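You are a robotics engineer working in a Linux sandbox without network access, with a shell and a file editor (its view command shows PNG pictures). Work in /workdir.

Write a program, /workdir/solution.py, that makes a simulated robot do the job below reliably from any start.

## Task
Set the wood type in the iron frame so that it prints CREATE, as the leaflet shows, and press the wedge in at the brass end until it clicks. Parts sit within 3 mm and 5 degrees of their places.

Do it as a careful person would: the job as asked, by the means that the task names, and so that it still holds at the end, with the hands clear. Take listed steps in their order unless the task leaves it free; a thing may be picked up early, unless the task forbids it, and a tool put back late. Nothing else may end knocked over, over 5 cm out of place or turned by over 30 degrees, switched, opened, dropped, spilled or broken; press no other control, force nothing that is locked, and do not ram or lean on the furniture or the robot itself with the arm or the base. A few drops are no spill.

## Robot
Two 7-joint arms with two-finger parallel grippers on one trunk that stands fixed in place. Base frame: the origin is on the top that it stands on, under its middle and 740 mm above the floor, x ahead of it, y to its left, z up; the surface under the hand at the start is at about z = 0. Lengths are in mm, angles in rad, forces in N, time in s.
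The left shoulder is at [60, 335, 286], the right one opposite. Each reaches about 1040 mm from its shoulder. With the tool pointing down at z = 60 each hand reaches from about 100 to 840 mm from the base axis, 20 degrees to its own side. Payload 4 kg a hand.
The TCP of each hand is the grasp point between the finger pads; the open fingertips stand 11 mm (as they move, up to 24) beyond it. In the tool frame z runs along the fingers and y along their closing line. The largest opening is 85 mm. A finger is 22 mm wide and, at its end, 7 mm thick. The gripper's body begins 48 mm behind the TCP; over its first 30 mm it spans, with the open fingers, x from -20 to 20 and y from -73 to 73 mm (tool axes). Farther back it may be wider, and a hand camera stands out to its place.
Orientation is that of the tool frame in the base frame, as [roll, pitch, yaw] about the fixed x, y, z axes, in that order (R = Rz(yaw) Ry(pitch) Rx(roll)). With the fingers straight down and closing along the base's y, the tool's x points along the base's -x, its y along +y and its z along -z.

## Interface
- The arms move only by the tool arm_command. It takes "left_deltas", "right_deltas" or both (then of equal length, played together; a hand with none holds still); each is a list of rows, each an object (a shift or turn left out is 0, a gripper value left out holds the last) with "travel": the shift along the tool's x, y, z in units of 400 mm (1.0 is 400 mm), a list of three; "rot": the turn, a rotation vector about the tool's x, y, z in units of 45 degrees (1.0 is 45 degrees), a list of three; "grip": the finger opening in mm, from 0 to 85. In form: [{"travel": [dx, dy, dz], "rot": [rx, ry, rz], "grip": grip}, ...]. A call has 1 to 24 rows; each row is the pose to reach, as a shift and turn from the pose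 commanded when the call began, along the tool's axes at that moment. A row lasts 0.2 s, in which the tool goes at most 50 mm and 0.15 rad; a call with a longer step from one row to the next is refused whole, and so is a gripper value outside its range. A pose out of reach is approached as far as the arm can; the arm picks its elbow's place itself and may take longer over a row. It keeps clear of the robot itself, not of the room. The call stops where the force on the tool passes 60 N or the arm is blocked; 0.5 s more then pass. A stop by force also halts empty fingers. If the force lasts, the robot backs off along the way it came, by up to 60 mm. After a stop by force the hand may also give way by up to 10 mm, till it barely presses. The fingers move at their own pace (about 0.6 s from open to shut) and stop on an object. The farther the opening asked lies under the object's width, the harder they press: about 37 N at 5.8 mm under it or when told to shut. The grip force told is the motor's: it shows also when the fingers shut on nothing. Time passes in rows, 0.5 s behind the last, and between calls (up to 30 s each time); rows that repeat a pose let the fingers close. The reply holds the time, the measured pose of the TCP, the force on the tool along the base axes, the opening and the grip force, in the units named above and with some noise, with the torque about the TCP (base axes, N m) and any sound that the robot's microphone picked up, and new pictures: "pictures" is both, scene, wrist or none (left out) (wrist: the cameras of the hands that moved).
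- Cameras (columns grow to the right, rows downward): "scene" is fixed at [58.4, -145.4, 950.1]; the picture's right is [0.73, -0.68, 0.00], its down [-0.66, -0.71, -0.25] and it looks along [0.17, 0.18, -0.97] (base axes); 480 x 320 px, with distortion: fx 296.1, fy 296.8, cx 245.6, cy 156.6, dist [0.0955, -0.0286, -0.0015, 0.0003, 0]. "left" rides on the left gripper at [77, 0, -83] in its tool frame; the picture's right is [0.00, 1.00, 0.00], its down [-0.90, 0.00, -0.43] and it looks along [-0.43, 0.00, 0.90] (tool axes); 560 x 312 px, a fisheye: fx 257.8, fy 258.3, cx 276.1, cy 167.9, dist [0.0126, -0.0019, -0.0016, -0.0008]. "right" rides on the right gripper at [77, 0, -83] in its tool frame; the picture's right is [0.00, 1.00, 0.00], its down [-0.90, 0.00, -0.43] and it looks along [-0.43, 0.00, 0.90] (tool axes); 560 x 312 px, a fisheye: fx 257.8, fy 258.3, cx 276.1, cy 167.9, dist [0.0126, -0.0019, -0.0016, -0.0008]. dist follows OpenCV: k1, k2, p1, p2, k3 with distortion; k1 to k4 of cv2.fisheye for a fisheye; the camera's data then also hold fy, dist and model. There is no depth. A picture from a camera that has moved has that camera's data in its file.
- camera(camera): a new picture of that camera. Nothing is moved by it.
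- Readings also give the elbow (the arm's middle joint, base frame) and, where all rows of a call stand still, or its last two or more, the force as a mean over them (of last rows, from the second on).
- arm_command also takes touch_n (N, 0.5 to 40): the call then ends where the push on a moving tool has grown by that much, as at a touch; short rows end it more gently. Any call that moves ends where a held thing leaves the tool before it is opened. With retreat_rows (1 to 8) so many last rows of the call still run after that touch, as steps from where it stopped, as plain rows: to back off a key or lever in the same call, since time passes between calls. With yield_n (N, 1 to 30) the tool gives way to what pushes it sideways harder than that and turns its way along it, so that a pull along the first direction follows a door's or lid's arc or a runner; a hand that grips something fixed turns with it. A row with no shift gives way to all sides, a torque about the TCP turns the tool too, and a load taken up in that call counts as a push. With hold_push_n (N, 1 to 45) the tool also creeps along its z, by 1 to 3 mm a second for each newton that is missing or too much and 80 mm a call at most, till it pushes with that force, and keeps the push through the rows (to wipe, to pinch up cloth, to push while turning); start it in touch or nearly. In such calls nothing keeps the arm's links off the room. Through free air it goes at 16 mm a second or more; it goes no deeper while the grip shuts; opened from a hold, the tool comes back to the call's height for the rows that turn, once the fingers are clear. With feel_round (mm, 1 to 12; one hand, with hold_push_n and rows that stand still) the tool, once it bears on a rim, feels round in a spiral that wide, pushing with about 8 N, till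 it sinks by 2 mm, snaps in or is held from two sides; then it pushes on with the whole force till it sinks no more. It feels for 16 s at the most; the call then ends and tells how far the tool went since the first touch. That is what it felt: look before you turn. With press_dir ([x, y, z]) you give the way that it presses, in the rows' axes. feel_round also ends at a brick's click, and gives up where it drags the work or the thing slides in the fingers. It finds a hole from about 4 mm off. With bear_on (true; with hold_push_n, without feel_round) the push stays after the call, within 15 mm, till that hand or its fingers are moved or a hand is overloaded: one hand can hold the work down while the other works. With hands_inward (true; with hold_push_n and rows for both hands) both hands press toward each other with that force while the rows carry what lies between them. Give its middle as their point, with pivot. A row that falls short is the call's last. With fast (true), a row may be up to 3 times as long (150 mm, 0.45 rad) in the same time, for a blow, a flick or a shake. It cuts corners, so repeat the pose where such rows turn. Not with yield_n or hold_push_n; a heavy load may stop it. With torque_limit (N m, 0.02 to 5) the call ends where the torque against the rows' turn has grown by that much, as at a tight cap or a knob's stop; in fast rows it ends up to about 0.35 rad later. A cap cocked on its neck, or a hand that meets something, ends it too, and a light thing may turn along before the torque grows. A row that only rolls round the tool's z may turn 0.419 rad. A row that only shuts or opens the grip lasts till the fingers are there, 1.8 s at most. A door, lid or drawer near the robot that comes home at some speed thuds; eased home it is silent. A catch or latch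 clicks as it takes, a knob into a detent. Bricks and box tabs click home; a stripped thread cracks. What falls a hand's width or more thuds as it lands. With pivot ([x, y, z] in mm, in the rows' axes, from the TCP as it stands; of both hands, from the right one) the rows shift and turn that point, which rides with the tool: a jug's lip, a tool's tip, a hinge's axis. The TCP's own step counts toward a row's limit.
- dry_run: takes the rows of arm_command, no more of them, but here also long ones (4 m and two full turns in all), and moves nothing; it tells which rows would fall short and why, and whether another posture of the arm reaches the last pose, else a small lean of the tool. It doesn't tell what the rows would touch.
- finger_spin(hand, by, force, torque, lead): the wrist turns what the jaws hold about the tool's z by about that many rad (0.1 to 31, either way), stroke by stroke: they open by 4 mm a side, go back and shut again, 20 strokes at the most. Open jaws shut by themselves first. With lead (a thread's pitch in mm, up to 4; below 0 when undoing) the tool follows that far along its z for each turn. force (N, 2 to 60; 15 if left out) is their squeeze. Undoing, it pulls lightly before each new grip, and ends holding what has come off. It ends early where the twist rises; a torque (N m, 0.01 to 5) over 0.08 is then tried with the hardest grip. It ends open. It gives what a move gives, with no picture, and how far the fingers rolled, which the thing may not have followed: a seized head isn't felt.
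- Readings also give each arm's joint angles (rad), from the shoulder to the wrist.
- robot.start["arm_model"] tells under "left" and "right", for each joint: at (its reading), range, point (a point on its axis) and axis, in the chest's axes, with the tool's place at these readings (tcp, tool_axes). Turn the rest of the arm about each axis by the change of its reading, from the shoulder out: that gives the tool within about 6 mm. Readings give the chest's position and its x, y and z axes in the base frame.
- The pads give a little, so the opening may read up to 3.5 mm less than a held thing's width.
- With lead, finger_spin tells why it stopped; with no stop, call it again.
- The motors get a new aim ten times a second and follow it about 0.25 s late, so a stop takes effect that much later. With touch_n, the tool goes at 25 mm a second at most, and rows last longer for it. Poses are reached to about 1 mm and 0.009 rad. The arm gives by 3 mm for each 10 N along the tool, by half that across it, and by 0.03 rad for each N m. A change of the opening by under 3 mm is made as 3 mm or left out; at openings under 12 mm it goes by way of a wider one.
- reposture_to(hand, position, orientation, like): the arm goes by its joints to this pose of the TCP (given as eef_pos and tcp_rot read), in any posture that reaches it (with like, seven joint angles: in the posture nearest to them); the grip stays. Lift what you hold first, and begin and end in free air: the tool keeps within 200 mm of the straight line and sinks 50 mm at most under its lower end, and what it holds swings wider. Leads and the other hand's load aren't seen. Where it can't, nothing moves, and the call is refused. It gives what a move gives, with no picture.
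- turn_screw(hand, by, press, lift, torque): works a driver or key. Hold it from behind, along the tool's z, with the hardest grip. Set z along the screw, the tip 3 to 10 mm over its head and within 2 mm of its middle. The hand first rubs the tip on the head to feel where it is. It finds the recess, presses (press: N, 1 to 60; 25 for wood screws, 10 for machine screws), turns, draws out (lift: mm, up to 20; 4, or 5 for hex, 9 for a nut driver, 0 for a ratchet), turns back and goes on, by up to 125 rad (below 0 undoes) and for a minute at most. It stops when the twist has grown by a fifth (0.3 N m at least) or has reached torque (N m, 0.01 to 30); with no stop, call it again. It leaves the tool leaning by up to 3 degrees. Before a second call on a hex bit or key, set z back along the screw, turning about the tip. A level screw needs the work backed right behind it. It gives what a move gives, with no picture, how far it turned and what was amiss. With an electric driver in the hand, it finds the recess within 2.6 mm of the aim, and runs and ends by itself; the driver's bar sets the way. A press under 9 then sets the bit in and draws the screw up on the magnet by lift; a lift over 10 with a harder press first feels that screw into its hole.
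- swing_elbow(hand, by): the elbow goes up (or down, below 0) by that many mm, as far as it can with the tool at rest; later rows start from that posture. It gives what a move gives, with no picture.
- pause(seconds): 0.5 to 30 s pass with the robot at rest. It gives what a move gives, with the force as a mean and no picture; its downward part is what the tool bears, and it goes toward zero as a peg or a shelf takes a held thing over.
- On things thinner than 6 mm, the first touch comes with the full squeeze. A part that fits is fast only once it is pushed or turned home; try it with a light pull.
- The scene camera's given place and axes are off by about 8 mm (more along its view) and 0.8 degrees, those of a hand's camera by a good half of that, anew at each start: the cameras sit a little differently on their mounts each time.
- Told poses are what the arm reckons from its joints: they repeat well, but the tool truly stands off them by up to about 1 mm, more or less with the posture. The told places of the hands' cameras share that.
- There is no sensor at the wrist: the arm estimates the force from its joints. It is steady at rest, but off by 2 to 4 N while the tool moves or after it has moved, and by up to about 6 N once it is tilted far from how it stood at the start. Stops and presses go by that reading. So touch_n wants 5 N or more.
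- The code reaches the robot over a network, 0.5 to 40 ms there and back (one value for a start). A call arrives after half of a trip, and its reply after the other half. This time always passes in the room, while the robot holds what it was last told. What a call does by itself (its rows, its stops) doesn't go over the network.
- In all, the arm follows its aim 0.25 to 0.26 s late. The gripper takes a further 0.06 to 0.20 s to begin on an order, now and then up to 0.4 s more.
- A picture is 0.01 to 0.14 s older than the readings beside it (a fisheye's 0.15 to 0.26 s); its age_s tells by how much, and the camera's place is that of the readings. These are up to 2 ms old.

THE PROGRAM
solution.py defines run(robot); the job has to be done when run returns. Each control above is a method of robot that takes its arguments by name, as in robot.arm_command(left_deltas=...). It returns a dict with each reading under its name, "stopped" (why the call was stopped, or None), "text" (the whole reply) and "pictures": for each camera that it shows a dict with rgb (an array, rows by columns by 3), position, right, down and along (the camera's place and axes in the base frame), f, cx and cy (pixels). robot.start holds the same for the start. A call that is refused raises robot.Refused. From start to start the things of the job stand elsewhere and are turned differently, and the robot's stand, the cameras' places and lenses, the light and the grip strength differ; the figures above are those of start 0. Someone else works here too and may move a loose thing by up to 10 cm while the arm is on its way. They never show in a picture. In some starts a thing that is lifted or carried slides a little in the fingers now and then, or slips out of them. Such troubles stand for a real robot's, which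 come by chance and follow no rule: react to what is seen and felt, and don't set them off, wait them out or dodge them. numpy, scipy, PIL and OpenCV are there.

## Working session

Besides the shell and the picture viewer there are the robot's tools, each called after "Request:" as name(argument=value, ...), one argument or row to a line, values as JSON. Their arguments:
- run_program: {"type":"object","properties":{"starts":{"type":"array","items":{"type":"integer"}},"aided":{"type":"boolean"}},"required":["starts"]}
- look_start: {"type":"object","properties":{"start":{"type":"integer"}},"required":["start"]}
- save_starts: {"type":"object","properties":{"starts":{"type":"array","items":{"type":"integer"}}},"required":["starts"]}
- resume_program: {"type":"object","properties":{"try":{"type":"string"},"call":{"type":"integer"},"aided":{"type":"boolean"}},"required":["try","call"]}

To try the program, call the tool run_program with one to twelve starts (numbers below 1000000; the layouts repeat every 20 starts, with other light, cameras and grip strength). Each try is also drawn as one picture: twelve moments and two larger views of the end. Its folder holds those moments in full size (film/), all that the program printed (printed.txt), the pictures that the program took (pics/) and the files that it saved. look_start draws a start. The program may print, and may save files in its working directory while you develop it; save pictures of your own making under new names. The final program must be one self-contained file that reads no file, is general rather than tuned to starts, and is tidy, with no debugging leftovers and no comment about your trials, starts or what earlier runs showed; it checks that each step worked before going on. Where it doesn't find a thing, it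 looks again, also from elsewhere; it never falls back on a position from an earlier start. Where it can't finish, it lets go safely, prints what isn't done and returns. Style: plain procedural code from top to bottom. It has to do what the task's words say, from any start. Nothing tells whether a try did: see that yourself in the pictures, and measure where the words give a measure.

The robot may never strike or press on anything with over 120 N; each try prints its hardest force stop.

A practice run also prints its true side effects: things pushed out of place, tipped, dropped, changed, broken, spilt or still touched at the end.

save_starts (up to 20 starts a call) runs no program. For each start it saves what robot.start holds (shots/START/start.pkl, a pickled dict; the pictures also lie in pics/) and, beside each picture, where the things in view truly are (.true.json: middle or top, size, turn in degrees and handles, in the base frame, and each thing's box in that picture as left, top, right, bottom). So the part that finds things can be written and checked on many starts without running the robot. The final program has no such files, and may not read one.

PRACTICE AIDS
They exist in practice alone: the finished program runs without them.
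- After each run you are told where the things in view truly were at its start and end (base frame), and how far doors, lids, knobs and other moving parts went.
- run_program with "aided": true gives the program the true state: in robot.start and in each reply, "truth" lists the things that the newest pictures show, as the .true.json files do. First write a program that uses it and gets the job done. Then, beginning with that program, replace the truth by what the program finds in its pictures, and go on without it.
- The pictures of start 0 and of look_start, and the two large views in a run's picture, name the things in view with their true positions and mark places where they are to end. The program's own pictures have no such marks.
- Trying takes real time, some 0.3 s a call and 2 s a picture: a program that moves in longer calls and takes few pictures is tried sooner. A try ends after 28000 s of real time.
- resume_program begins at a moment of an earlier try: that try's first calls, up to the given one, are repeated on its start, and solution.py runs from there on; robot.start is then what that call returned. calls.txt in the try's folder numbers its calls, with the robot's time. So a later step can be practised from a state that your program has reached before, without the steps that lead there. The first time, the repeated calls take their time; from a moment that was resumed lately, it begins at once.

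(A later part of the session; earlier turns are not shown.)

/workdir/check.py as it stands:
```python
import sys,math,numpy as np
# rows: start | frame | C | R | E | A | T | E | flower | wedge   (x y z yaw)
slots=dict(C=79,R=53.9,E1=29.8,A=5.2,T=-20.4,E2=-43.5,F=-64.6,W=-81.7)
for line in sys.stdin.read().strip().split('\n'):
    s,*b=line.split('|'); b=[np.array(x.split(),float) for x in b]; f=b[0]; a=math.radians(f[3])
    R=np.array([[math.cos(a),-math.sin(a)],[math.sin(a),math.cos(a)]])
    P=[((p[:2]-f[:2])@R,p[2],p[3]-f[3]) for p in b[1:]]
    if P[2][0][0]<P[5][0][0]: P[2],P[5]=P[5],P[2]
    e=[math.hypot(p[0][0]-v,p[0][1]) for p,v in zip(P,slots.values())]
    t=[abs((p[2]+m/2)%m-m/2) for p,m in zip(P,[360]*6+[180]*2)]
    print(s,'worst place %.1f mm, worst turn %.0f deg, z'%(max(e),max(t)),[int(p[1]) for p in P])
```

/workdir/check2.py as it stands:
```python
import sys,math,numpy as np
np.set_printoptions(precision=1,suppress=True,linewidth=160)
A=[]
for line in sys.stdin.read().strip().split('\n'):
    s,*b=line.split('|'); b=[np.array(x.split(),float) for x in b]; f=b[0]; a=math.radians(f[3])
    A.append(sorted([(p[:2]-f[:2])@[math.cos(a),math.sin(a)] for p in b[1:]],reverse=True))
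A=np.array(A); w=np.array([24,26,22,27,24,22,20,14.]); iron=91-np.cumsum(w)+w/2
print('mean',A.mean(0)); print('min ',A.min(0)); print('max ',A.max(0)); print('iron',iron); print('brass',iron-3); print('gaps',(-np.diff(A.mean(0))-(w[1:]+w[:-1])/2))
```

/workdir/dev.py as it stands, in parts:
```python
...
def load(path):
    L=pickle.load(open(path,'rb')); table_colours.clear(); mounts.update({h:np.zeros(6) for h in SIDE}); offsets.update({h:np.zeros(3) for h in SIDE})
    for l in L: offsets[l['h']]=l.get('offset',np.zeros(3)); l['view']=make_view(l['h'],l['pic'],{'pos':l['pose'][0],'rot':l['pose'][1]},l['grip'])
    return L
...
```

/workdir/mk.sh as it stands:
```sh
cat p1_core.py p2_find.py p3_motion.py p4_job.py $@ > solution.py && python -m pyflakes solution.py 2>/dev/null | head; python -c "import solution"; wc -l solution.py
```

View /workdir/tmp/a.png

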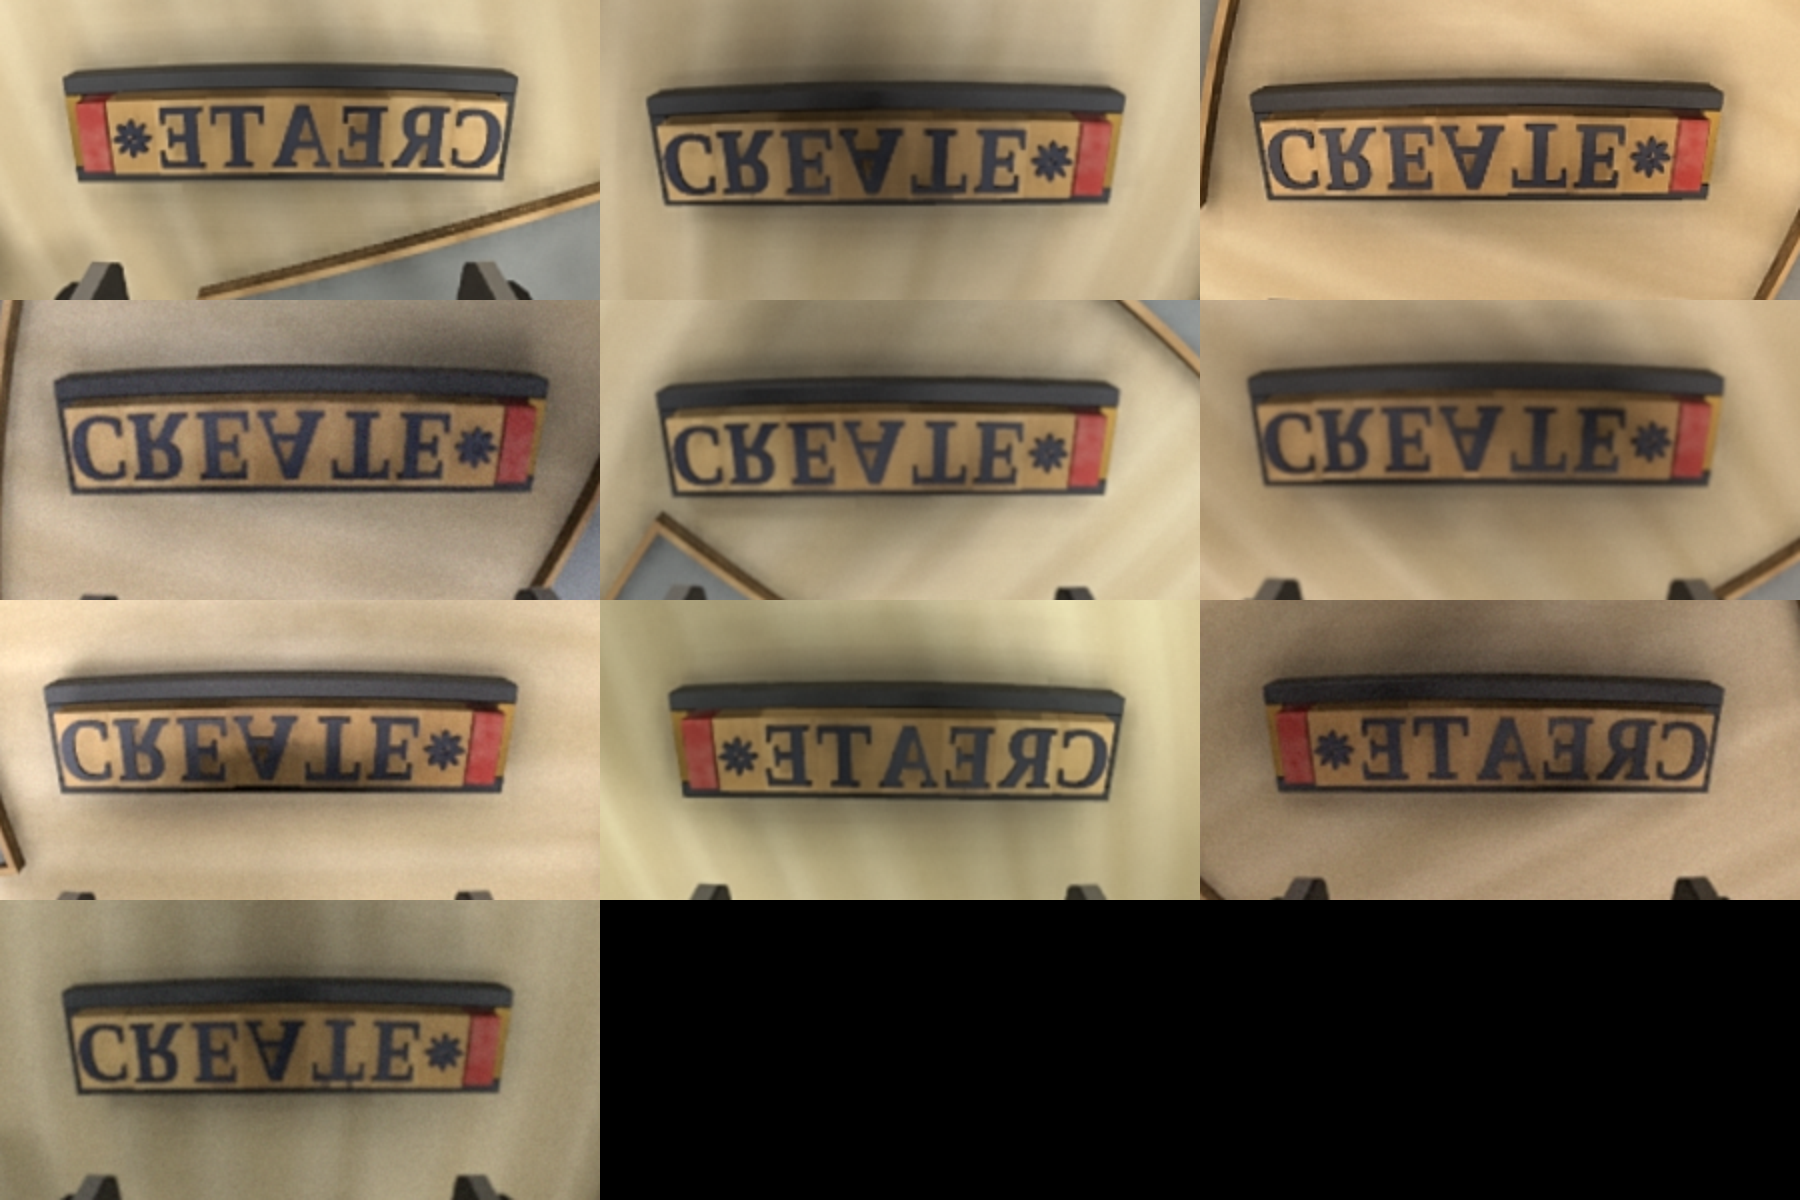

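Request:
run_program(
  starts=[4310,4311,4312,4313,4314,4315,4316,4317,4318,4319],
  aided=false,
)

```text
start 4310: the program ran to its end; ended at 491 s after 398 calls; force stops 0; side effects: none; picture: runs/025_start4310/film.png
truly, at the start (base frame, mm): iron type frame middle [321.0, 20.0, 9.0], turned -166.0 degrees; letter c block middle [269.0, -121.0, 17.0], turned -82.0 degrees; letter r block middle [355.0, 241.0, 17.0], turned -101.0 degrees; letter e block middle [274.0, 312.0, 17.0], turned -1.0 degrees; letter a block middle [275.0, 240.0, 17.0], turned -87.0 degrees; letter t block middle [347.0, -119.0, 17.0], turned 84.0 degrees; letter e block middle [274.0, -192.0, 17.0], turned -100.0 degrees; flower block middle [356.0, 313.0, 17.0], turned -76.0 degrees; red wedge middle [352.0, -191.0, 16.0], turned -80.0 degrees; word stamp leaflet middle [611.0, 35.0, 133.0], turned -89.0 degrees; wedge tray middle [332.0, -188.0, 6.0], turned -88.0 degrees; letter n block middle [275.0, -262.0, 17.0], turned -79.0 degrees; letter tray middle [336.0, 312.0, 6.0], turned -91.0 degrees; letter k block middle [281.0, 382.0, 17.0], turned -98.0 degrees
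truly, at the end (base frame, mm): iron type frame middle [245.0, 16.0, 9.0], turned -165.0 degrees; letter c block middle [169.0, -5.0, 20.0], turned -165.0 degrees; letter r block middle [193.0, 2.0, 20.0], turned -165.0 degrees; letter e block middle [288.0, 27.0, 20.0], turned -165.0 degrees; letter a block middle [240.0, 15.0, 20.0], turned -165.0 degrees; letter t block middle [265.0, 21.0, 20.0], turned -165.0 degrees; letter e block middle [217.0, 8.0, 20.0], turned -165.0 degrees; flower block middle [308.0, 33.0, 20.0], turned -165.0 degrees; red wedge middle [325.0, 37.0, 19.0], turned 15.0 degrees; letter k block middle [281.0, 382.0, 17.0], turned -98.0 degrees; letter tray middle [336.0, 312.0, 6.0], turned -91.0 degrees
CREATE is set and the wedge has clicked.

start 4311: the program ran to its end; ended at 474 s after 376 calls; force stops 0; side effects: none; picture: runs/025_start4311/film.png
truly, at the start (base frame, mm): iron type frame middle [237.0, 19.0, 9.0], turned 130.0 degrees; letter c block middle [244.0, -162.0, 17.0], turned -85.0 degrees; letter r block middle [304.0, 216.0, 17.0], turned -107.0 degrees; letter e block middle [232.0, 296.0, 17.0], turned -7.0 degrees; letter a block middle [225.0, 224.0, 17.0], turned -93.0 degrees; letter t block middle [322.0, -165.0, 17.0], turned 81.0 degrees; letter e block middle [245.0, -234.0, 17.0], turned -103.0 degrees; flower block middle [314.0, 287.0, 17.0], turned -82.0 degrees; red wedge middle [323.0, -237.0, 16.0], turned -83.0 degrees; word stamp leaflet middle [566.0, 6.0, 133.0], turned -89.0 degrees; wedge tray middle [304.0, -233.0, 6.0], turned -91.0 degrees; letter tray middle [293.0, 288.0, 6.0], turned -97.0 degrees; letter n block middle [243.0, -304.0, 17.0], turned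 -82.0 degrees; letter k block middle [247.0, 365.0, 17.0], turned -104.0 degrees
truly, at the end (base frame, mm): iron type frame middle [237.0, 19.0, 9.0], turned 130.0 degrees; letter c block middle [186.0, 78.0, 20.0], turned 130.0 degrees; letter r block middle [203.0, 60.0, 20.0], turned 130.0 degrees; letter e block middle [266.0, -15.0, 20.0], turned 130.0 degrees; letter a block middle [234.0, 22.0, 20.0], turned 130.0 degrees; letter t block middle [251.0, 3.0, 20.0], turned 130.0 degrees; letter e block middle [218.0, 41.0, 20.0], turned 130.0 degrees; flower block middle [279.0, -31.0, 20.0], turned -50.0 degrees; red wedge middle [291.0, -45.0, 19.0], turned -50.0 degrees; pink t-shirt middle [265.0, 557.0, 22.0], its own corners (two of the hem, then the upper outer ends) [[288.0, 506.0, 3.0], [259.0, 561.0, 2.0], [327.0, 589.0, 1.0], [150.0, 513.0, 2.0]], the middle of its top edge [230.0, 602.0, 2.0], 22% lying open; letter k block middle [247.0, 365.0, 17.0], turned -104.0 degrees
CREATE is set and the wedge has clicked.

start 4312: the program ran to its end; ended at 484 s after 379 calls; force stops 0; side effects: none; picture: runs/025_start4312/film.png
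truly, at the start (base frame, mm): iron type frame middle [211.0, 48.0, 9.0], turned 19.0 degrees; letter c block middle [232.0, -152.0, 17.0], turned -79.0 degrees; letter r block middle [308.0, 184.0, 17.0], turned -104.0 degrees; letter e block middle [231.0, 260.0, 17.0], turned -4.0 degrees; letter a block middle [228.0, 188.0, 17.0], turned -90.0 degrees; letter t block middle [310.0, -148.0, 17.0], turned 87.0 degrees; letter e block middle [240.0, -224.0, 17.0], turned -97.0 degrees; flower block middle [313.0, 256.0, 17.0], turned -79.0 degrees; red wedge middle [318.0, -219.0, 16.0], turned -77.0 degrees; word stamp leaflet middle [561.0, -13.0, 133.0], turned -90.0 degrees; letter tray middle [293.0, 255.0, 6.0], turned -94.0 degrees; wedge tray middle [298.0, -217.0, 6.0], turned -85.0 degrees; letter k block middle [242.0, 329.0, 17.0], turned -101.0 degrees; letter n block middle [244.0, -294.0, 17.0], turned -76.0 degrees
truly, at the end (base frame, mm): iron type frame middle [211.0, 48.0, 9.0], turned 19.0 degrees; letter c block middle [285.0, 74.0, 20.0], turned 19.0 degrees; letter r block middle [262.0, 66.0, 20.0], turned 19.0 degrees; letter e block middle [170.0, 33.0, 20.0], turned 19.0 degrees; letter a block middle [216.0, 49.0, 20.0], turned 19.0 degrees; letter t block middle [192.0, 41.0, 20.0], turned 19.0 degrees; letter e block middle [239.0, 57.0, 20.0], turned 19.0 degrees; flower block middle [150.0, 26.0, 20.0], turned -161.0 degrees; red wedge middle [133.0, 20.0, 19.0], turned -160.0 degrees; pink t-shirt middle [265.0, 557.0, 22.0], its own corners (two of the hem, then the upper outer ends) [[288.0, 507.0, 3.0], [259.0, 561.0, 2.0], [327.0, 590.0, 1.0], [150.0, 513.0, 2.0]], the middle of its top edge [230.0, 602.0, 2.0], 22%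 lying open
CREATE is set and the wedge has clicked.

start 4313: the program ran to its end; ended at 493 s after 386 calls; force stops 0; side effects: none; picture: runs/025_start4313/film.png
truly, at the start (base frame, mm): iron type frame middle [265.0, 5.0, 9.0], turned -137.0 degrees; letter c block middle [229.0, -161.0, 17.0], turned -83.0 degrees; letter r block middle [314.0, 217.0, 17.0], turned -94.0 degrees; letter e block middle [226.0, 279.0, 17.0], turned 6.0 degrees; letter a block middle [235.0, 208.0, 17.0], turned -80.0 degrees; letter t block middle [307.0, -161.0, 17.0], turned 83.0 degrees; letter e block middle [232.0, -233.0, 17.0], turned -101.0 degrees; flower block middle [307.0, 289.0, 17.0], turned -69.0 degrees; red wedge middle [310.0, -233.0, 16.0], turned -81.0 degrees; word stamp leaflet middle [543.0, 46.0, 133.0], turned -88.0 degrees; wedge tray middle [290.0, -230.0, 6.0], turned -89.0 degrees; letter tray middle [287.0, 285.0, 6.0], turned -84.0 degrees; letter k block middle [225.0, 349.0, 17.0], turned -91.0 degrees; letter n block middle [231.0, -303.0, 17.0], turned -80.0 degrees
truly, at the end (base frame, mm): iron type frame middle [265.0, 5.0, 9.0], turned -137.0 degrees; letter c block middle [208.0, -49.0, 20.0], turned -137.0 degrees; letter r block middle [226.0, -31.0, 20.0], turned -137.0 degrees; letter e block middle [298.0, 35.0, 20.0], turned -137.0 degrees; letter a block middle [262.0, 2.0, 20.0], turned -137.0 degrees; letter t block middle [281.0, 19.0, 20.0], turned -137.0 degrees; letter e block middle [244.0, -15.0, 20.0], turned -137.0 degrees; flower block middle [313.0, 49.0, 20.0], turned 43.0 degrees; red wedge middle [326.0, 62.0, 19.0], turned -137.0 degrees; pink t-shirt middle [265.0, 557.0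, 22.0], its own corners (two of the hem, then the upper outer ends) [[288.0, 507.0, 3.0], [259.0, 561.0, 2.0], [327.0, 590.0, 1.0], [150.0, 513.0, 2.0]], the middle of its top edge [230.0, 602.0, 2.0], 22% lying open
CREATE is set and the wedge has clicked.

start 4314: the program ran to its end; ended at 555 s after 443 calls; force stops 0; side effects: none; picture: runs/025_start4314/film.png
truly, at the start (base frame, mm): iron type frame middle [279.0, 19.0, 9.0], turned -49.0 degrees; letter c block middle [240.0, -162.0, 17.0], turned -82.0 degrees; letter r block middle [294.0, 223.0, 17.0], turned -104.0 degrees; letter e block middle [217.0, 299.0, 17.0], turned -4.0 degrees; letter a block middle [214.0, 227.0, 17.0], turned -90.0 degrees; letter t block middle [318.0, -161.0, 17.0], turned 84.0 degrees; letter e block middle [245.0, -234.0, 17.0], turned -100.0 degrees; flower block middle [299.0, 295.0, 17.0], turned -79.0 degrees; red wedge middle [323.0, -233.0, 16.0], turned -80.0 degrees; word stamp leaflet middle [555.0, 42.0, 133.0], turned -87.0 degrees; letter tray middle [279.0, 294.0, 6.0], turned -94.0 degrees; wedge tray middle [303.0, -230.0, 6.0], turned -88.0 degrees; letter n block middle [245.0, -304.0, 17.0], turned -79.0 degrees; letter k block middle [228.0, 368.0, 17.0], turned -101.0 degrees
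truly, at the end (base frame, mm): iron type frame middle [279.0, 19.0, 9.0], turned -49.0 degrees; letter c block middle [331.0, -40.0, 20.0], turned -49.0 degrees; letter r block middle [314.0, -22.0, 20.0], turned -49.0 degrees; letter e block middle [250.0, 52.0, 20.0], turned -49.0 degrees; letter a block middle [283.0, 15.0, 20.0], turned -49.0 degrees; letter t block middle [266.0, 35.0, 20.0], turned -49.0 degrees; letter e block middle [298.0, -3.0, 20.0], turned -49.0 degrees; flower block middle [237.0, 68.0, 20.0], turned 131.0 degrees; red wedge middle [225.0, 82.0, 19.0], turned -49.0 degrees; pink t-shirt middle [265.0, 557.0, 22.0], its own corners (two of the hem, then the upper outer ends) [[288.0, 507.0, 3.0], [259.0, 561.0, 2.0], [327.0, 590.0, 1.0], [150.0, 513.0, 2.0]], the middle of its top edge [230.0, 602.0, 2.0], 22% lying open
CREATE is set and the wedge has clicked.

start 4315: the program ran to its end; ended at 479 s after 377 calls; force stops 0; side effects: none; picture: runs/025_start4315/film.png
truly, at the start (base frame, mm): iron type frame middle [285.0, 29.0, 9.0], turned -22.0 degrees; letter c block middle [214.0, -152.0, 17.0], turned -84.0 degrees; letter r block middle [292.0, 188.0, 17.0], turned -110.0 degrees; letter e block middle [223.0, 271.0, 17.0], turned -10.0 degrees; letter a block middle [213.0, 200.0, 17.0], turned -96.0 degrees; letter t block middle [292.0, -153.0, 17.0], turned 82.0 degrees; letter e block middle [216.0, -224.0, 17.0], turned -102.0 degrees; flower block middle [305.0, 259.0, 17.0], turned -85.0 degrees; red wedge middle [294.0, -225.0, 16.0], turned -82.0 degrees; word stamp leaflet middle [565.0, 24.0, 133.0], turned -89.0 degrees; letter tray middle [284.0, 261.0, 6.0], turned -100.0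 degrees; wedge tray middle [274.0, -222.0, 6.0], turned -90.0 degrees; letter k block middle [241.0, 339.0, 17.0], turned -107.0 degrees; letter n block middle [215.0, -294.0, 17.0], turned -81.0 degrees
truly, at the end (base frame, mm): iron type frame middle [286.0, 29.0, 9.0], turned -23.0 degrees; letter c block middle [358.0, -1.0, 20.0], turned -23.0 degrees; letter r block middle [335.0, 8.0, 20.0], turned -23.0 degrees; letter e block middle [245.0, 46.0, 20.0], turned -23.0 degrees; letter a block middle [290.0, 27.0, 20.0], turned -23.0 degrees; letter t block middle [267.0, 37.0, 20.0], turned -23.0 degrees; letter e block middle [313.0, 18.0, 20.0], turned -23.0 degrees; flower block middle [226.0, 54.0, 20.0], turned 157.0 degrees; red wedge middle [210.0, 61.0, 19.0], turned 157.0 degrees; pink t-shirt middle [265.0, 557.0, 22.0], its own corners (two of the hem, then the upper outer ends) [[288.0, 506.0, 3.0], [259.0, 561.0, 2.0], [327.0, 589.0, 1.0], [150.0, 513.0, 2.0]], the middle of its top edge [230.0, 602.0, 2.0], 22% lying open
CREATE is set and the wedge has clicked.

start 4316: the program ran to its end; ended at 544 s after 425 calls; force stops 0; side effects: none; picture: runs/025_start4316/film.png
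truly, at the start (base frame, mm): iron type frame middle [287.0, 76.0, 9.0], turned 138.0 degrees; letter c block middle [291.0, -153.0, 17.0], turned -94.0 degrees; letter r block middle [351.0, 235.0, 17.0], turned -99.0 degrees; letter e block middle [268.0, 303.0, 17.0], turned 1.0 degrees; letter a block middle [271.0, 231.0, 17.0], turned -85.0 degrees; letter t block middle [368.0, -169.0, 17.0], turned 72.0 degrees; letter e block middle [280.0, -224.0, 17.0], turned -112.0 degrees; flower block middle [350.0, 307.0, 17.0], turned -74.0 degrees; red wedge middle [357.0, -240.0, 16.0], turned -92.0 degrees; wedge tray middle [338.0, -233.0, 6.0], turned -100.0 degrees; word stamp leaflet middle [613.0, 79.0, 133.0], turned -90.0 degrees; letter n block middle [266.0, -293.0, 17.0], turned -91.0 degrees; letter tray middle [330.0, 305.0, 6.0], turned -89.0 degrees; letter k block middle [272.0, 374.0, 17.0], turned -96.0 degrees
truly, at the end (base frame, mm): iron type frame middle [287.0, 77.0, 9.0], turned 138.0 degrees; letter c block middle [229.0, 129.0, 20.0], turned 138.0 degrees; letter r block middle [248.0, 112.0, 20.0], turned 138.0 degrees; letter e block middle [320.0, 47.0, 20.0], turned 138.0 degrees; letter a block middle [284.0, 80.0, 20.0], turned 138.0 degrees; letter t block middle [303.0, 63.0, 20.0], turned 138.0 degrees; letter e block middle [265.0, 96.0, 20.0], turned 138.0 degrees; flower block middle [336.0, 33.0, 20.0], turned -42.0 degrees; red wedge middle [349.0, 21.0, 19.0], turned -42.0 degrees; letter k block middle [272.0, 374.0, 17.0], turned -96.0 degrees; pink t-shirt middle [315.0, 607.0, 22.0], its own corners (two of the hem, then the upper outer ends) [[338.0, 557.0, 3.0], [309.0, 611.0, 2.0], [377.0, 640.0, 1.0],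 [200.0, 563.0, 2.0]], the middle of its top edge [280.0, 652.0, 2.0], 22% lying open; letter tray middle [330.0, 305.0, 6.0], turned -89.0 degrees
CREATE is set and the wedge has clicked.

start 4317: the program ran to its end; ended at 889 s after 699 calls; force stops 0; side effects: none; picture: runs/025_start4317/film.png
truly, at the start (base frame, mm): iron type frame middle [270.0, -3.0, 9.0], turned 28.0 degrees; letter c block middle [242.0, -188.0, 17.0], turned -82.0 degrees; letter r block middle [318.0, 148.0, 17.0], turned -99.0 degrees; letter e block middle [235.0, 216.0, 17.0], turned 1.0 degrees; letter a block middle [238.0, 144.0, 17.0], turned -85.0 degrees; letter t block middle [320.0, -188.0, 17.0], turned 84.0 degrees; letter e block middle [246.0, -260.0, 17.0], turned -100.0 degrees; flower block middle [317.0, 220.0, 17.0], turned -74.0 degrees; red wedge middle [324.0, -259.0, 16.0], turned -80.0 degrees; word stamp leaflet middle [551.0, -1.0, 133.0], turned -91.0 degrees; letter tray middle [297.0, 217.0, 6.0], turned -89.0 degrees; wedge tray middle [304.0, -256.0, 6.0], turned -88.0 degrees; letter k block middle [240.0, 287.0, 17.0], turned -96.0 degrees; letter n block middle [246.0, -330.0, 17.0], turned -79.0 degrees
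truly, at the end (base frame, mm): iron type frame middle [179.0, 5.0, 9.0], turned 16.0 degrees; letter c block middle [254.0, 27.0, 20.0], turned 16.0 degrees; letter r block middle [230.0, 20.0, 20.0], turned 17.0 degrees; letter e block middle [137.0, -8.0, 20.0], turned 17.0 degrees; letter a block middle [184.0, 7.0, 20.0], turned 17.0 degrees; letter t block middle [159.0, -1.0, 20.0], turned 17.0 degrees; letter e block middle [207.0, 13.0, 20.0], turned 17.0 degrees; flower block middle [117.0, -14.0, 20.0], turned -163.0 degrees; red wedge middle [99.0, -18.0, 19.0], turned -163.0 degrees; pink t-shirt middle [265.0, 557.0, 22.0], its own corners (two of the hem, then the upper outer ends) [[288.0, 506.0, 3.0], [259.0, 561.0, 2.0], [327.0, 589.0, 1.0], [150.0, 513.0, 2.0]], the middle of its top edge [230.0, 602.0, 2.0], 22% lying open
CREATE is set and the wedge has clicked.

start 4318: the program ran to its end; ended at 439 s after 363 calls; force stops 0; side effects: none; picture: runs/025_start4318/film.png
truly, at the start (base frame, mm): iron type frame middle [322.0, 91.0, 9.0], turned 11.0 degrees; letter c block middle [297.0, -142.0, 17.0], turned -86.0 degrees; letter r block middle [340.0, 230.0, 17.0], turned -102.0 degrees; letter e block middle [260.0, 302.0, 17.0], turned -2.0 degrees; letter a block middle [260.0, 230.0, 17.0], turned -88.0 degrees; letter t block middle [375.0, -147.0, 17.0], turned 80.0 degrees; letter e block middle [296.0, -214.0, 17.0], turned -104.0 degrees; flower block middle [342.0, 302.0, 17.0], turned -77.0 degrees; red wedge middle [374.0, -219.0, 16.0], turned -84.0 degrees; word stamp leaflet middle [613.0, 10.0, 133.0], turned -89.0 degrees; wedge tray middle [354.0, -214.0, 6.0], turned -92.0 degrees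; letter tray middle [322.0, 300.0, 6.0], turned -92.0 degrees; letter n block middle [292.0, -284.0, 17.0], turned -83.0 degrees; letter k block middle [268.0, 372.0, 17.0], turned -99.0 degrees
truly, at the end (base frame, mm): iron type frame middle [323.0, 91.0, 9.0], turned 11.0 degrees; letter c block middle [399.0, 106.0, 20.0], turned 11.0 degrees; letter r block middle [375.0, 101.0, 20.0], turned 11.0 degrees; letter e block middle [279.0, 83.0, 20.0], turned 11.0 degrees; letter a block middle [327.0, 92.0, 20.0], turned 11.0 degrees; letter t block middle [302.0, 87.0, 20.0], turned 11.0 degrees; letter e block middle [351.0, 96.0, 20.0], turned 11.0 degrees; flower block middle [258.0, 79.0, 20.0], turned 11.0 degrees; red wedge middle [241.0, 76.0, 19.0], turned -169.0 degrees; letter k block middle [268.0, 372.0, 17.0], turned -99.0 degrees; pink t-shirt middle [315.0, 607.0, 22.0], its own corners (two of the hem, then the upper outer ends) [[338.0, 556.0, 3.0], [309.0, 611.0, 2.0], [377.0, 639.0, 1.0], [200.0, 563.0, 2.0]], the middle of its top edge [280.0, 652.0, 2.0], 22% lying open; letter tray middle [322.0, 300.0, 6.0], turned -92.0 degrees
CREATE is set and the wedge has clicked.

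start 4319: the program ran to its end; ended at 497 s after 381 calls; force stops 0; side effects: none; picture: runs/025_start4319/film.png
truly, at the start (base frame, mm): iron type frame middle [216.0, 15.0, 9.0], turned 69.0 degrees; letter c block middle [241.0, -174.0, 17.0], turned -93.0 degrees; letter r block middle [300.0, 230.0, 17.0], turned -105.0 degrees; letter e block middle [224.0, 306.0, 17.0], turned -5.0 degrees; letter a block middle [221.0, 234.0, 17.0], turned -91.0 degrees; letter t block middle [318.0, -188.0, 17.0], turned 73.0 degrees; letter e block middle [232.0, -245.0, 17.0], turned -111.0 degrees; flower block middle [306.0, 301.0, 17.0], turned -80.0 degrees; red wedge middle [308.0, -260.0, 16.0], turned -91.0 degrees; word stamp leaflet middle [556.0, 4.0, 133.0], turned -89.0 degrees; letter tray middle [286.0, 301.0, 6.0], turned -95.0 degrees; wedge tray middle [289.0, -253.0, 6.0], turned -99.0 degrees; letter k block middle [236.0, 375.0, 17.0], turned -102.0 degrees; letter n block middle [219.0, -314.0, 17.0], turned -90.0 degrees
truly, at the end (base frame, mm): iron type frame middle [216.0, 15.0, 9.0], turned 69.0 degrees; letter c block middle [245.0, 88.0, 20.0], turned 69.0 degrees; letter r block middle [236.0, 65.0, 20.0], turned 69.0 degrees; letter e block middle [200.0, -26.0, 20.0], turned 69.0 degrees; letter a block middle [218.0, 19.0, 20.0], turned 69.0 degrees; letter t block middle [209.0, -4.0, 20.0], turned 69.0 degrees; letter e block middle [227.0, 42.0, 20.0], turned 69.0 degrees; flower block middle [193.0, -46.0, 20.0], turned -111.0 degrees; red wedge middle [186.0, -62.0, 19.0], turned -111.0 degrees; pink t-shirt middle [265.0, 557.0, 22.0], its own corners (two of the hem, then the upper outer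 ends) [[288.0, 507.0, 3.0], [259.0, 561.0, 2.0], [327.0, 590.0, 1.0], [150.0, 513.0, 2.0]], the middle of its top edge [230.0, 602.0, 2.0], 22% lying open
CREATE is set and the wedge has clicked.
```

```bash
cd /workdir; cat > ends2.txt <<'E'
4310|245 16 9 -165|169 -5 20 -165|193 2 20 -165|288 27 20 -165|240 15 20 -165|265 21 20 -165|217 8 20 -165|308 33 20 -165|325 37 19 15
4311|237 19 9 130|186 78 20 130|203 60 20 130|266 -15 20 130|234 22 20 130|251 3 20 130|218 41 20 130|279 -31 20 -50|291 -45 19 -50
4312|211 48 9 19|285 74 20 19|262 66 20 19|170 33 20 19|216 49 20 19|192 41 20 19|239 57 20 19|150 26 20 -161|133 20 19 -160
4313|265 5 9 -137|208 -49 20 -137|226 -31 20 -137|298 35 20 -137|262 2 20 -137|281 19 20 -137|244 -15 20 -137|313 49 20 43|326 62 19 -137
4314|279 19 9 -49|331 -40 20 -49|314 -22 20 -49|250 52 20 -49|283 15 20 -49|266 35 20 -49|298 -3 20 -49|237 68 20 131|225 82 19 -49
4315|286 29 9 -23|358 -1 20 -23|335 8 20 -23|245 46 20 -23|290 27 20 -23|267 37 20 -23|313 18 20 -23|226 54 20 157|210 61 19 157
4316|287 77 9 138|229 129 20 138|248 112 20 138|320 47 20 138|284 80 20 138|303 63 20 138|265 96 20 138|336 33 20 -42|349 21 19 -42
4317|179 5 9 16|254 27 20 16|230 20 20 17|137 -8 20 17|184 7 20 17|159 -1 20 17|207 13 20 17|117 -14 20 -163|99 -18 19 -163
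4318|323 91 9 11|399 106 20 11|375 101 20 11|279 83 20 11|327 92 20 11|302 87 20 11|351 96 20 11|258 79 20 11|241 76 19 -169
4319|216 15 9 69|245 88 20 69|236 65 20 69|200 -26 20 69|218 19 20 69|209 -4 20 69|227 42 20 69|193 -46 20 -111|186 -62 19 -111
E
python check.py < ends2.txt; python check2.py < ends2.txt; cat > t38.py <<'E'
import sys,glob,json,numpy as np
from PIL import Image, ImageDraw
d=sys.argv[1]; lo,hi=int(sys.argv[2]),int(sys.argv[3])
F=sorted(glob.glob(d+'/pics/*_left.png')+glob.glob(d+'/pics/*_right.png'),key=lambda p:int(p.split('/')[-1].split('_')[0]))[2:]
print(len(F)); ims=[]
for i,f in list(enumerate(F))[lo:hi]:
    j=json.load(open(f[:-3]+'json')); im=Image.open(f).convert('RGB').crop((110,0,450,280)).resize((238,196))
    ImageDraw.Draw(im).text((2,2),'%d %s %d %d %d'%(i,f.split('/')[-1][:5],*j['position']),fill='yellow',stroke_width=1,stroke_fill='black'); ims.append(np.array(im))
ims+=[ims[0]*0]*(-len(ims)%8)
Image.fromarray(np.vstack([np.hstack(ims[i:i+8]) for i in range(0,len(ims),8)])).save(sys.argv[4] if len(sys.argv)>4 else 'tmp/a.png')
E
for d in runs/024* runs/025*; do echo -n "${d#*start}:$(grep -c camera $d/calls.txt) "; done; python t38.py runs/025_start4317 0 48
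```

```text
4310 worst place 1.1 mm, worst turn 0 deg, z [20, 20, 20, 20, 20, 20, 20, 19]
4311 worst place 2.1 mm, worst turn 0 deg, z [20, 20, 20, 20, 20, 20, 20, 19]
4312 worst place 1.6 mm, worst turn 1 deg, z [20, 20, 20, 20, 20, 20, 20, 19]
4313 worst place 1.8 mm, worst turn 0 deg, z [20, 20, 20, 20, 20, 20, 20, 19]
4314 worst place 1.4 mm, worst turn 0 deg, z [20, 20, 20, 20, 20, 20, 20, 19]
4315 worst place 1.1 mm, worst turn 0 deg, z [20, 20, 20, 20, 20, 20, 20, 19]
4316 worst place 1.9 mm, worst turn 0 deg, z [20, 20, 20, 20, 20, 20, 20, 19]
4317 worst place 1.5 mm, worst turn 1 deg, z [20, 20, 20, 20, 20, 20, 20, 19]
4318 worst place 1.9 mm, worst turn 0 deg, z [20, 20, 20, 20, 20, 20, 20, 19]
4319 worst place 1.0 mm, worst turn 0 deg, z [20, 20, 20, 20, 20, 20, 20, 19]
mean [ 78.2  53.4  29.1   4.7 -20.8 -44.3 -65.2 -83.1]
min  [ 77.5  52.4  28.4   4.1 -21.4 -44.7 -66.1 -83.7]
max  [ 78.8  54.1  29.4   5.6 -20.2 -43.6 -64.5 -82.5]
iron [ 79.   54.   30.    5.5 -20.  -43.  -64.  -81. ]
brass [ 76.   51.   27.    2.5 -23.  -46.  -67.  -84. ]
gaps [-0.1  0.3 -0.1  0.   0.5 -0.1  0.9]
120:55 121:71 122:48 123:61 124:54 125:47 126:47 127:54 128:54 129:59 4310:54 4311:47 4312:47 4313:47 4314:54 4315:47 4316:54 4317:89 4318:47 4319:47 89
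```

View /workdir/tmp/a.png

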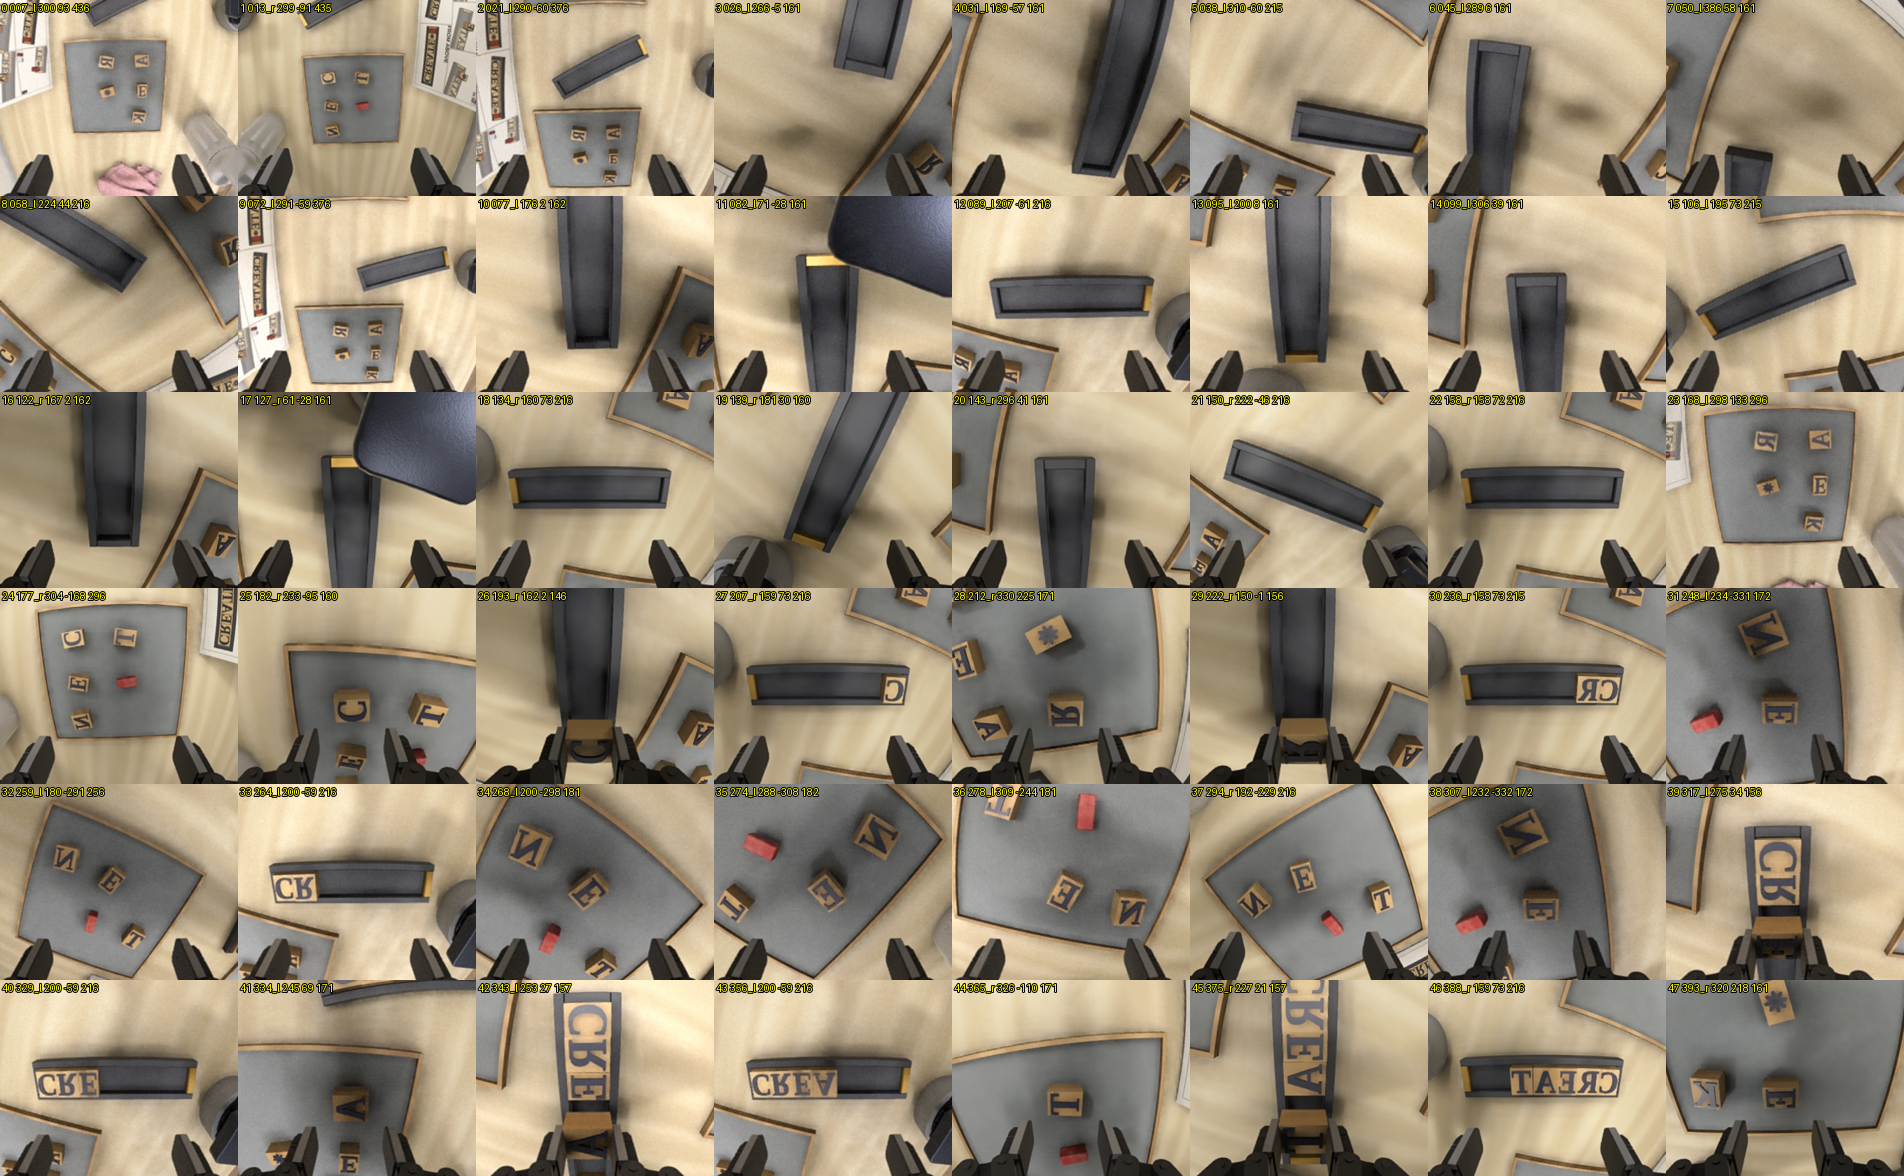

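View /workdir/runs/025_start4317/film.png

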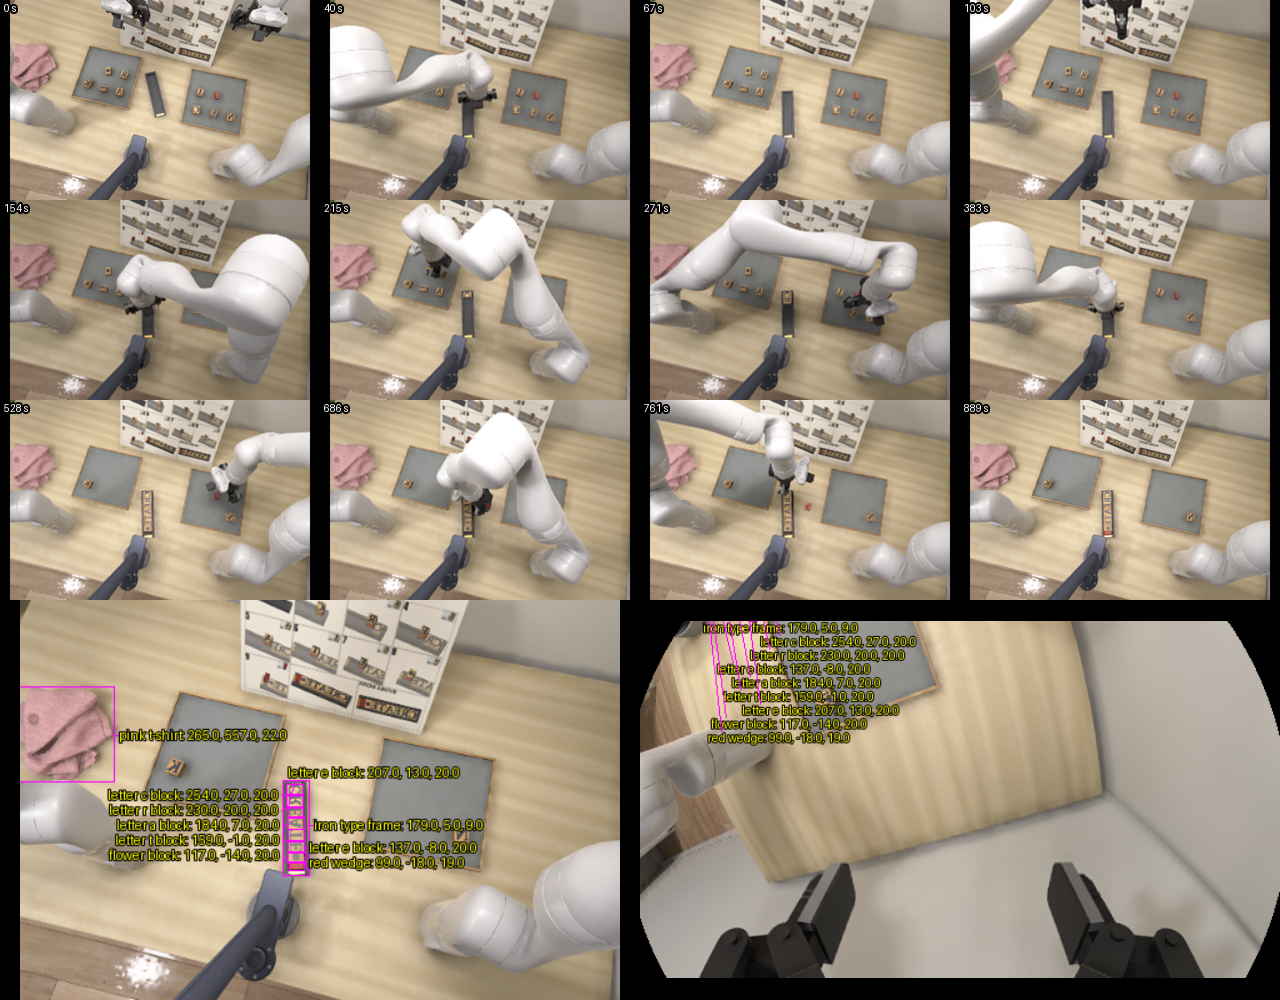

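```bash
cd /workdir; python t38.py runs/025_start4317 48 96
```

```text
89
```

View /workdir/tmp/a.png

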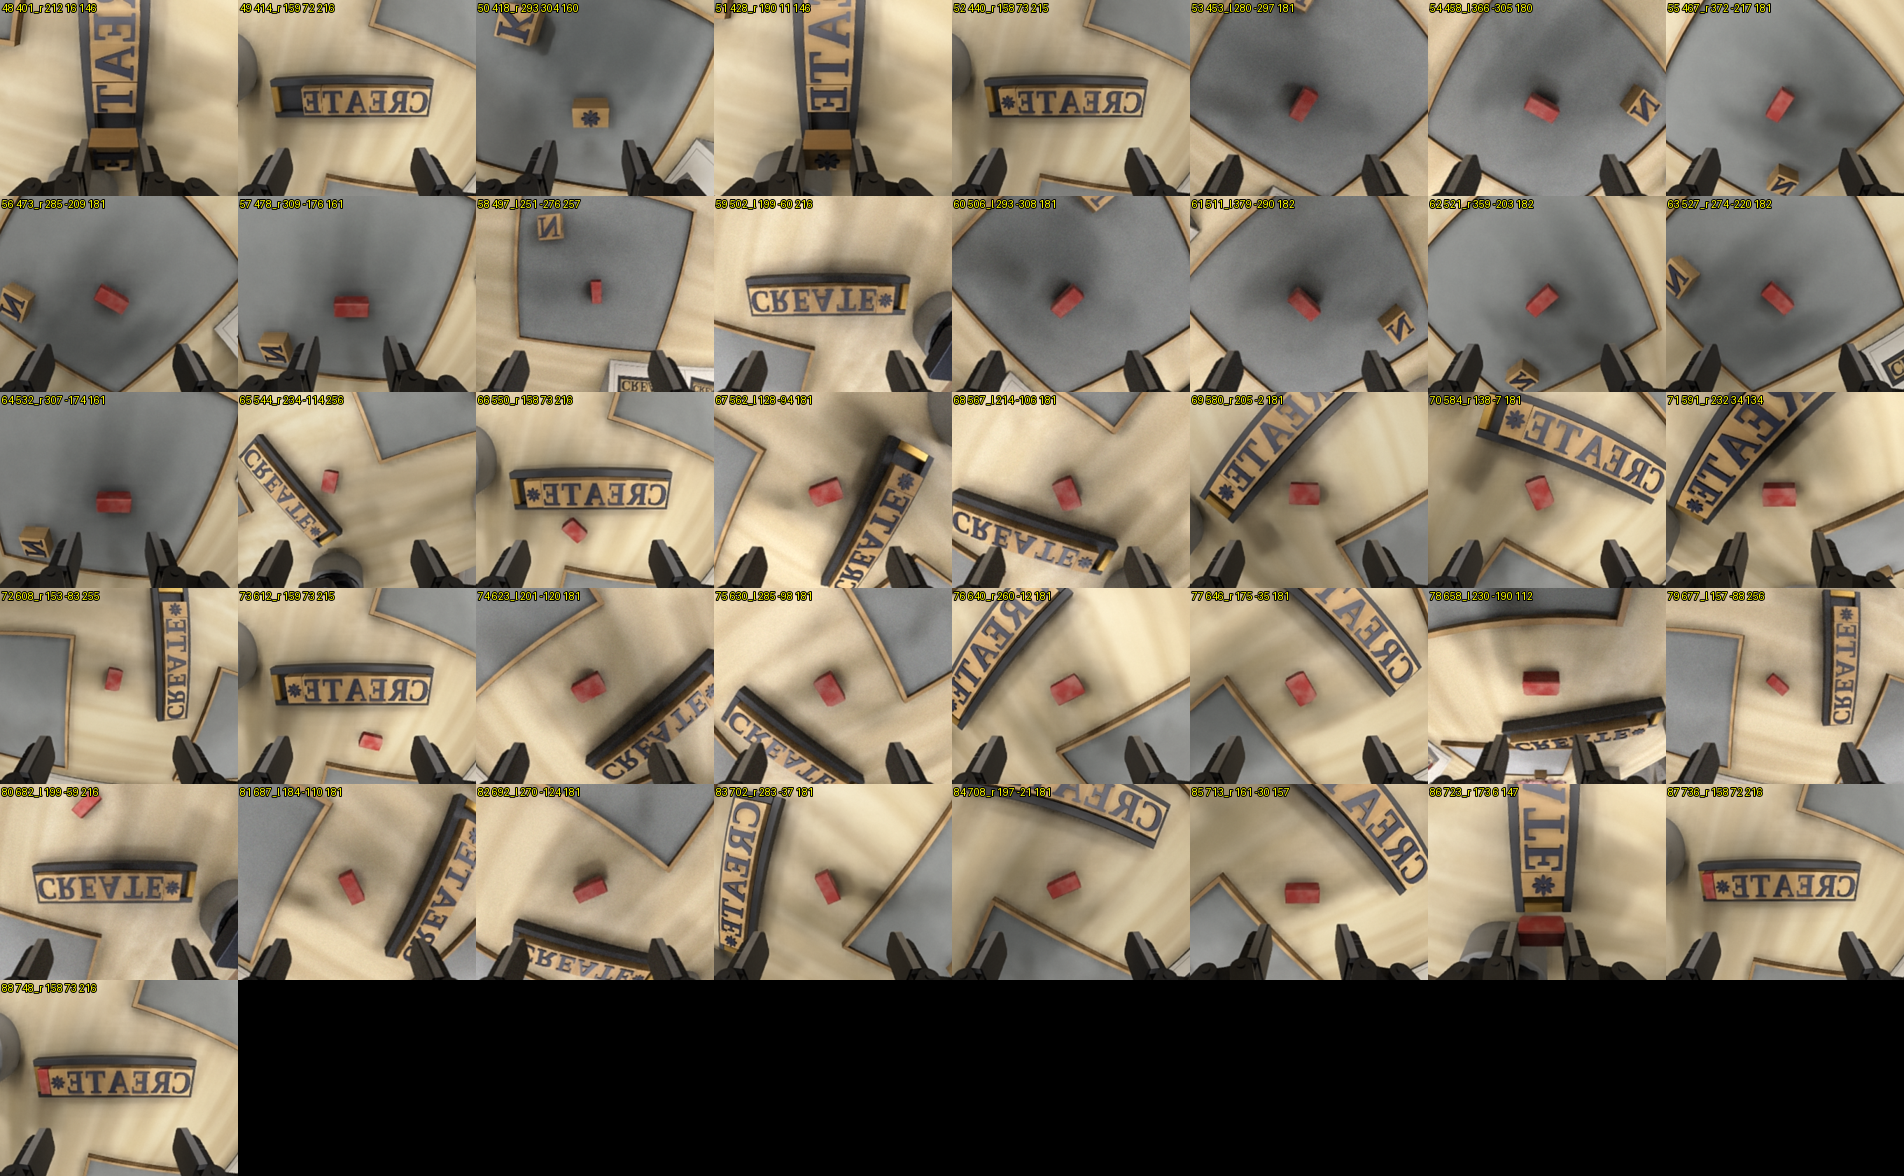

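```bash
cd /workdir; cp solution.py bak/final_v1.py; sh mk.sh shim.py
```

```text
1396 solution.py
```

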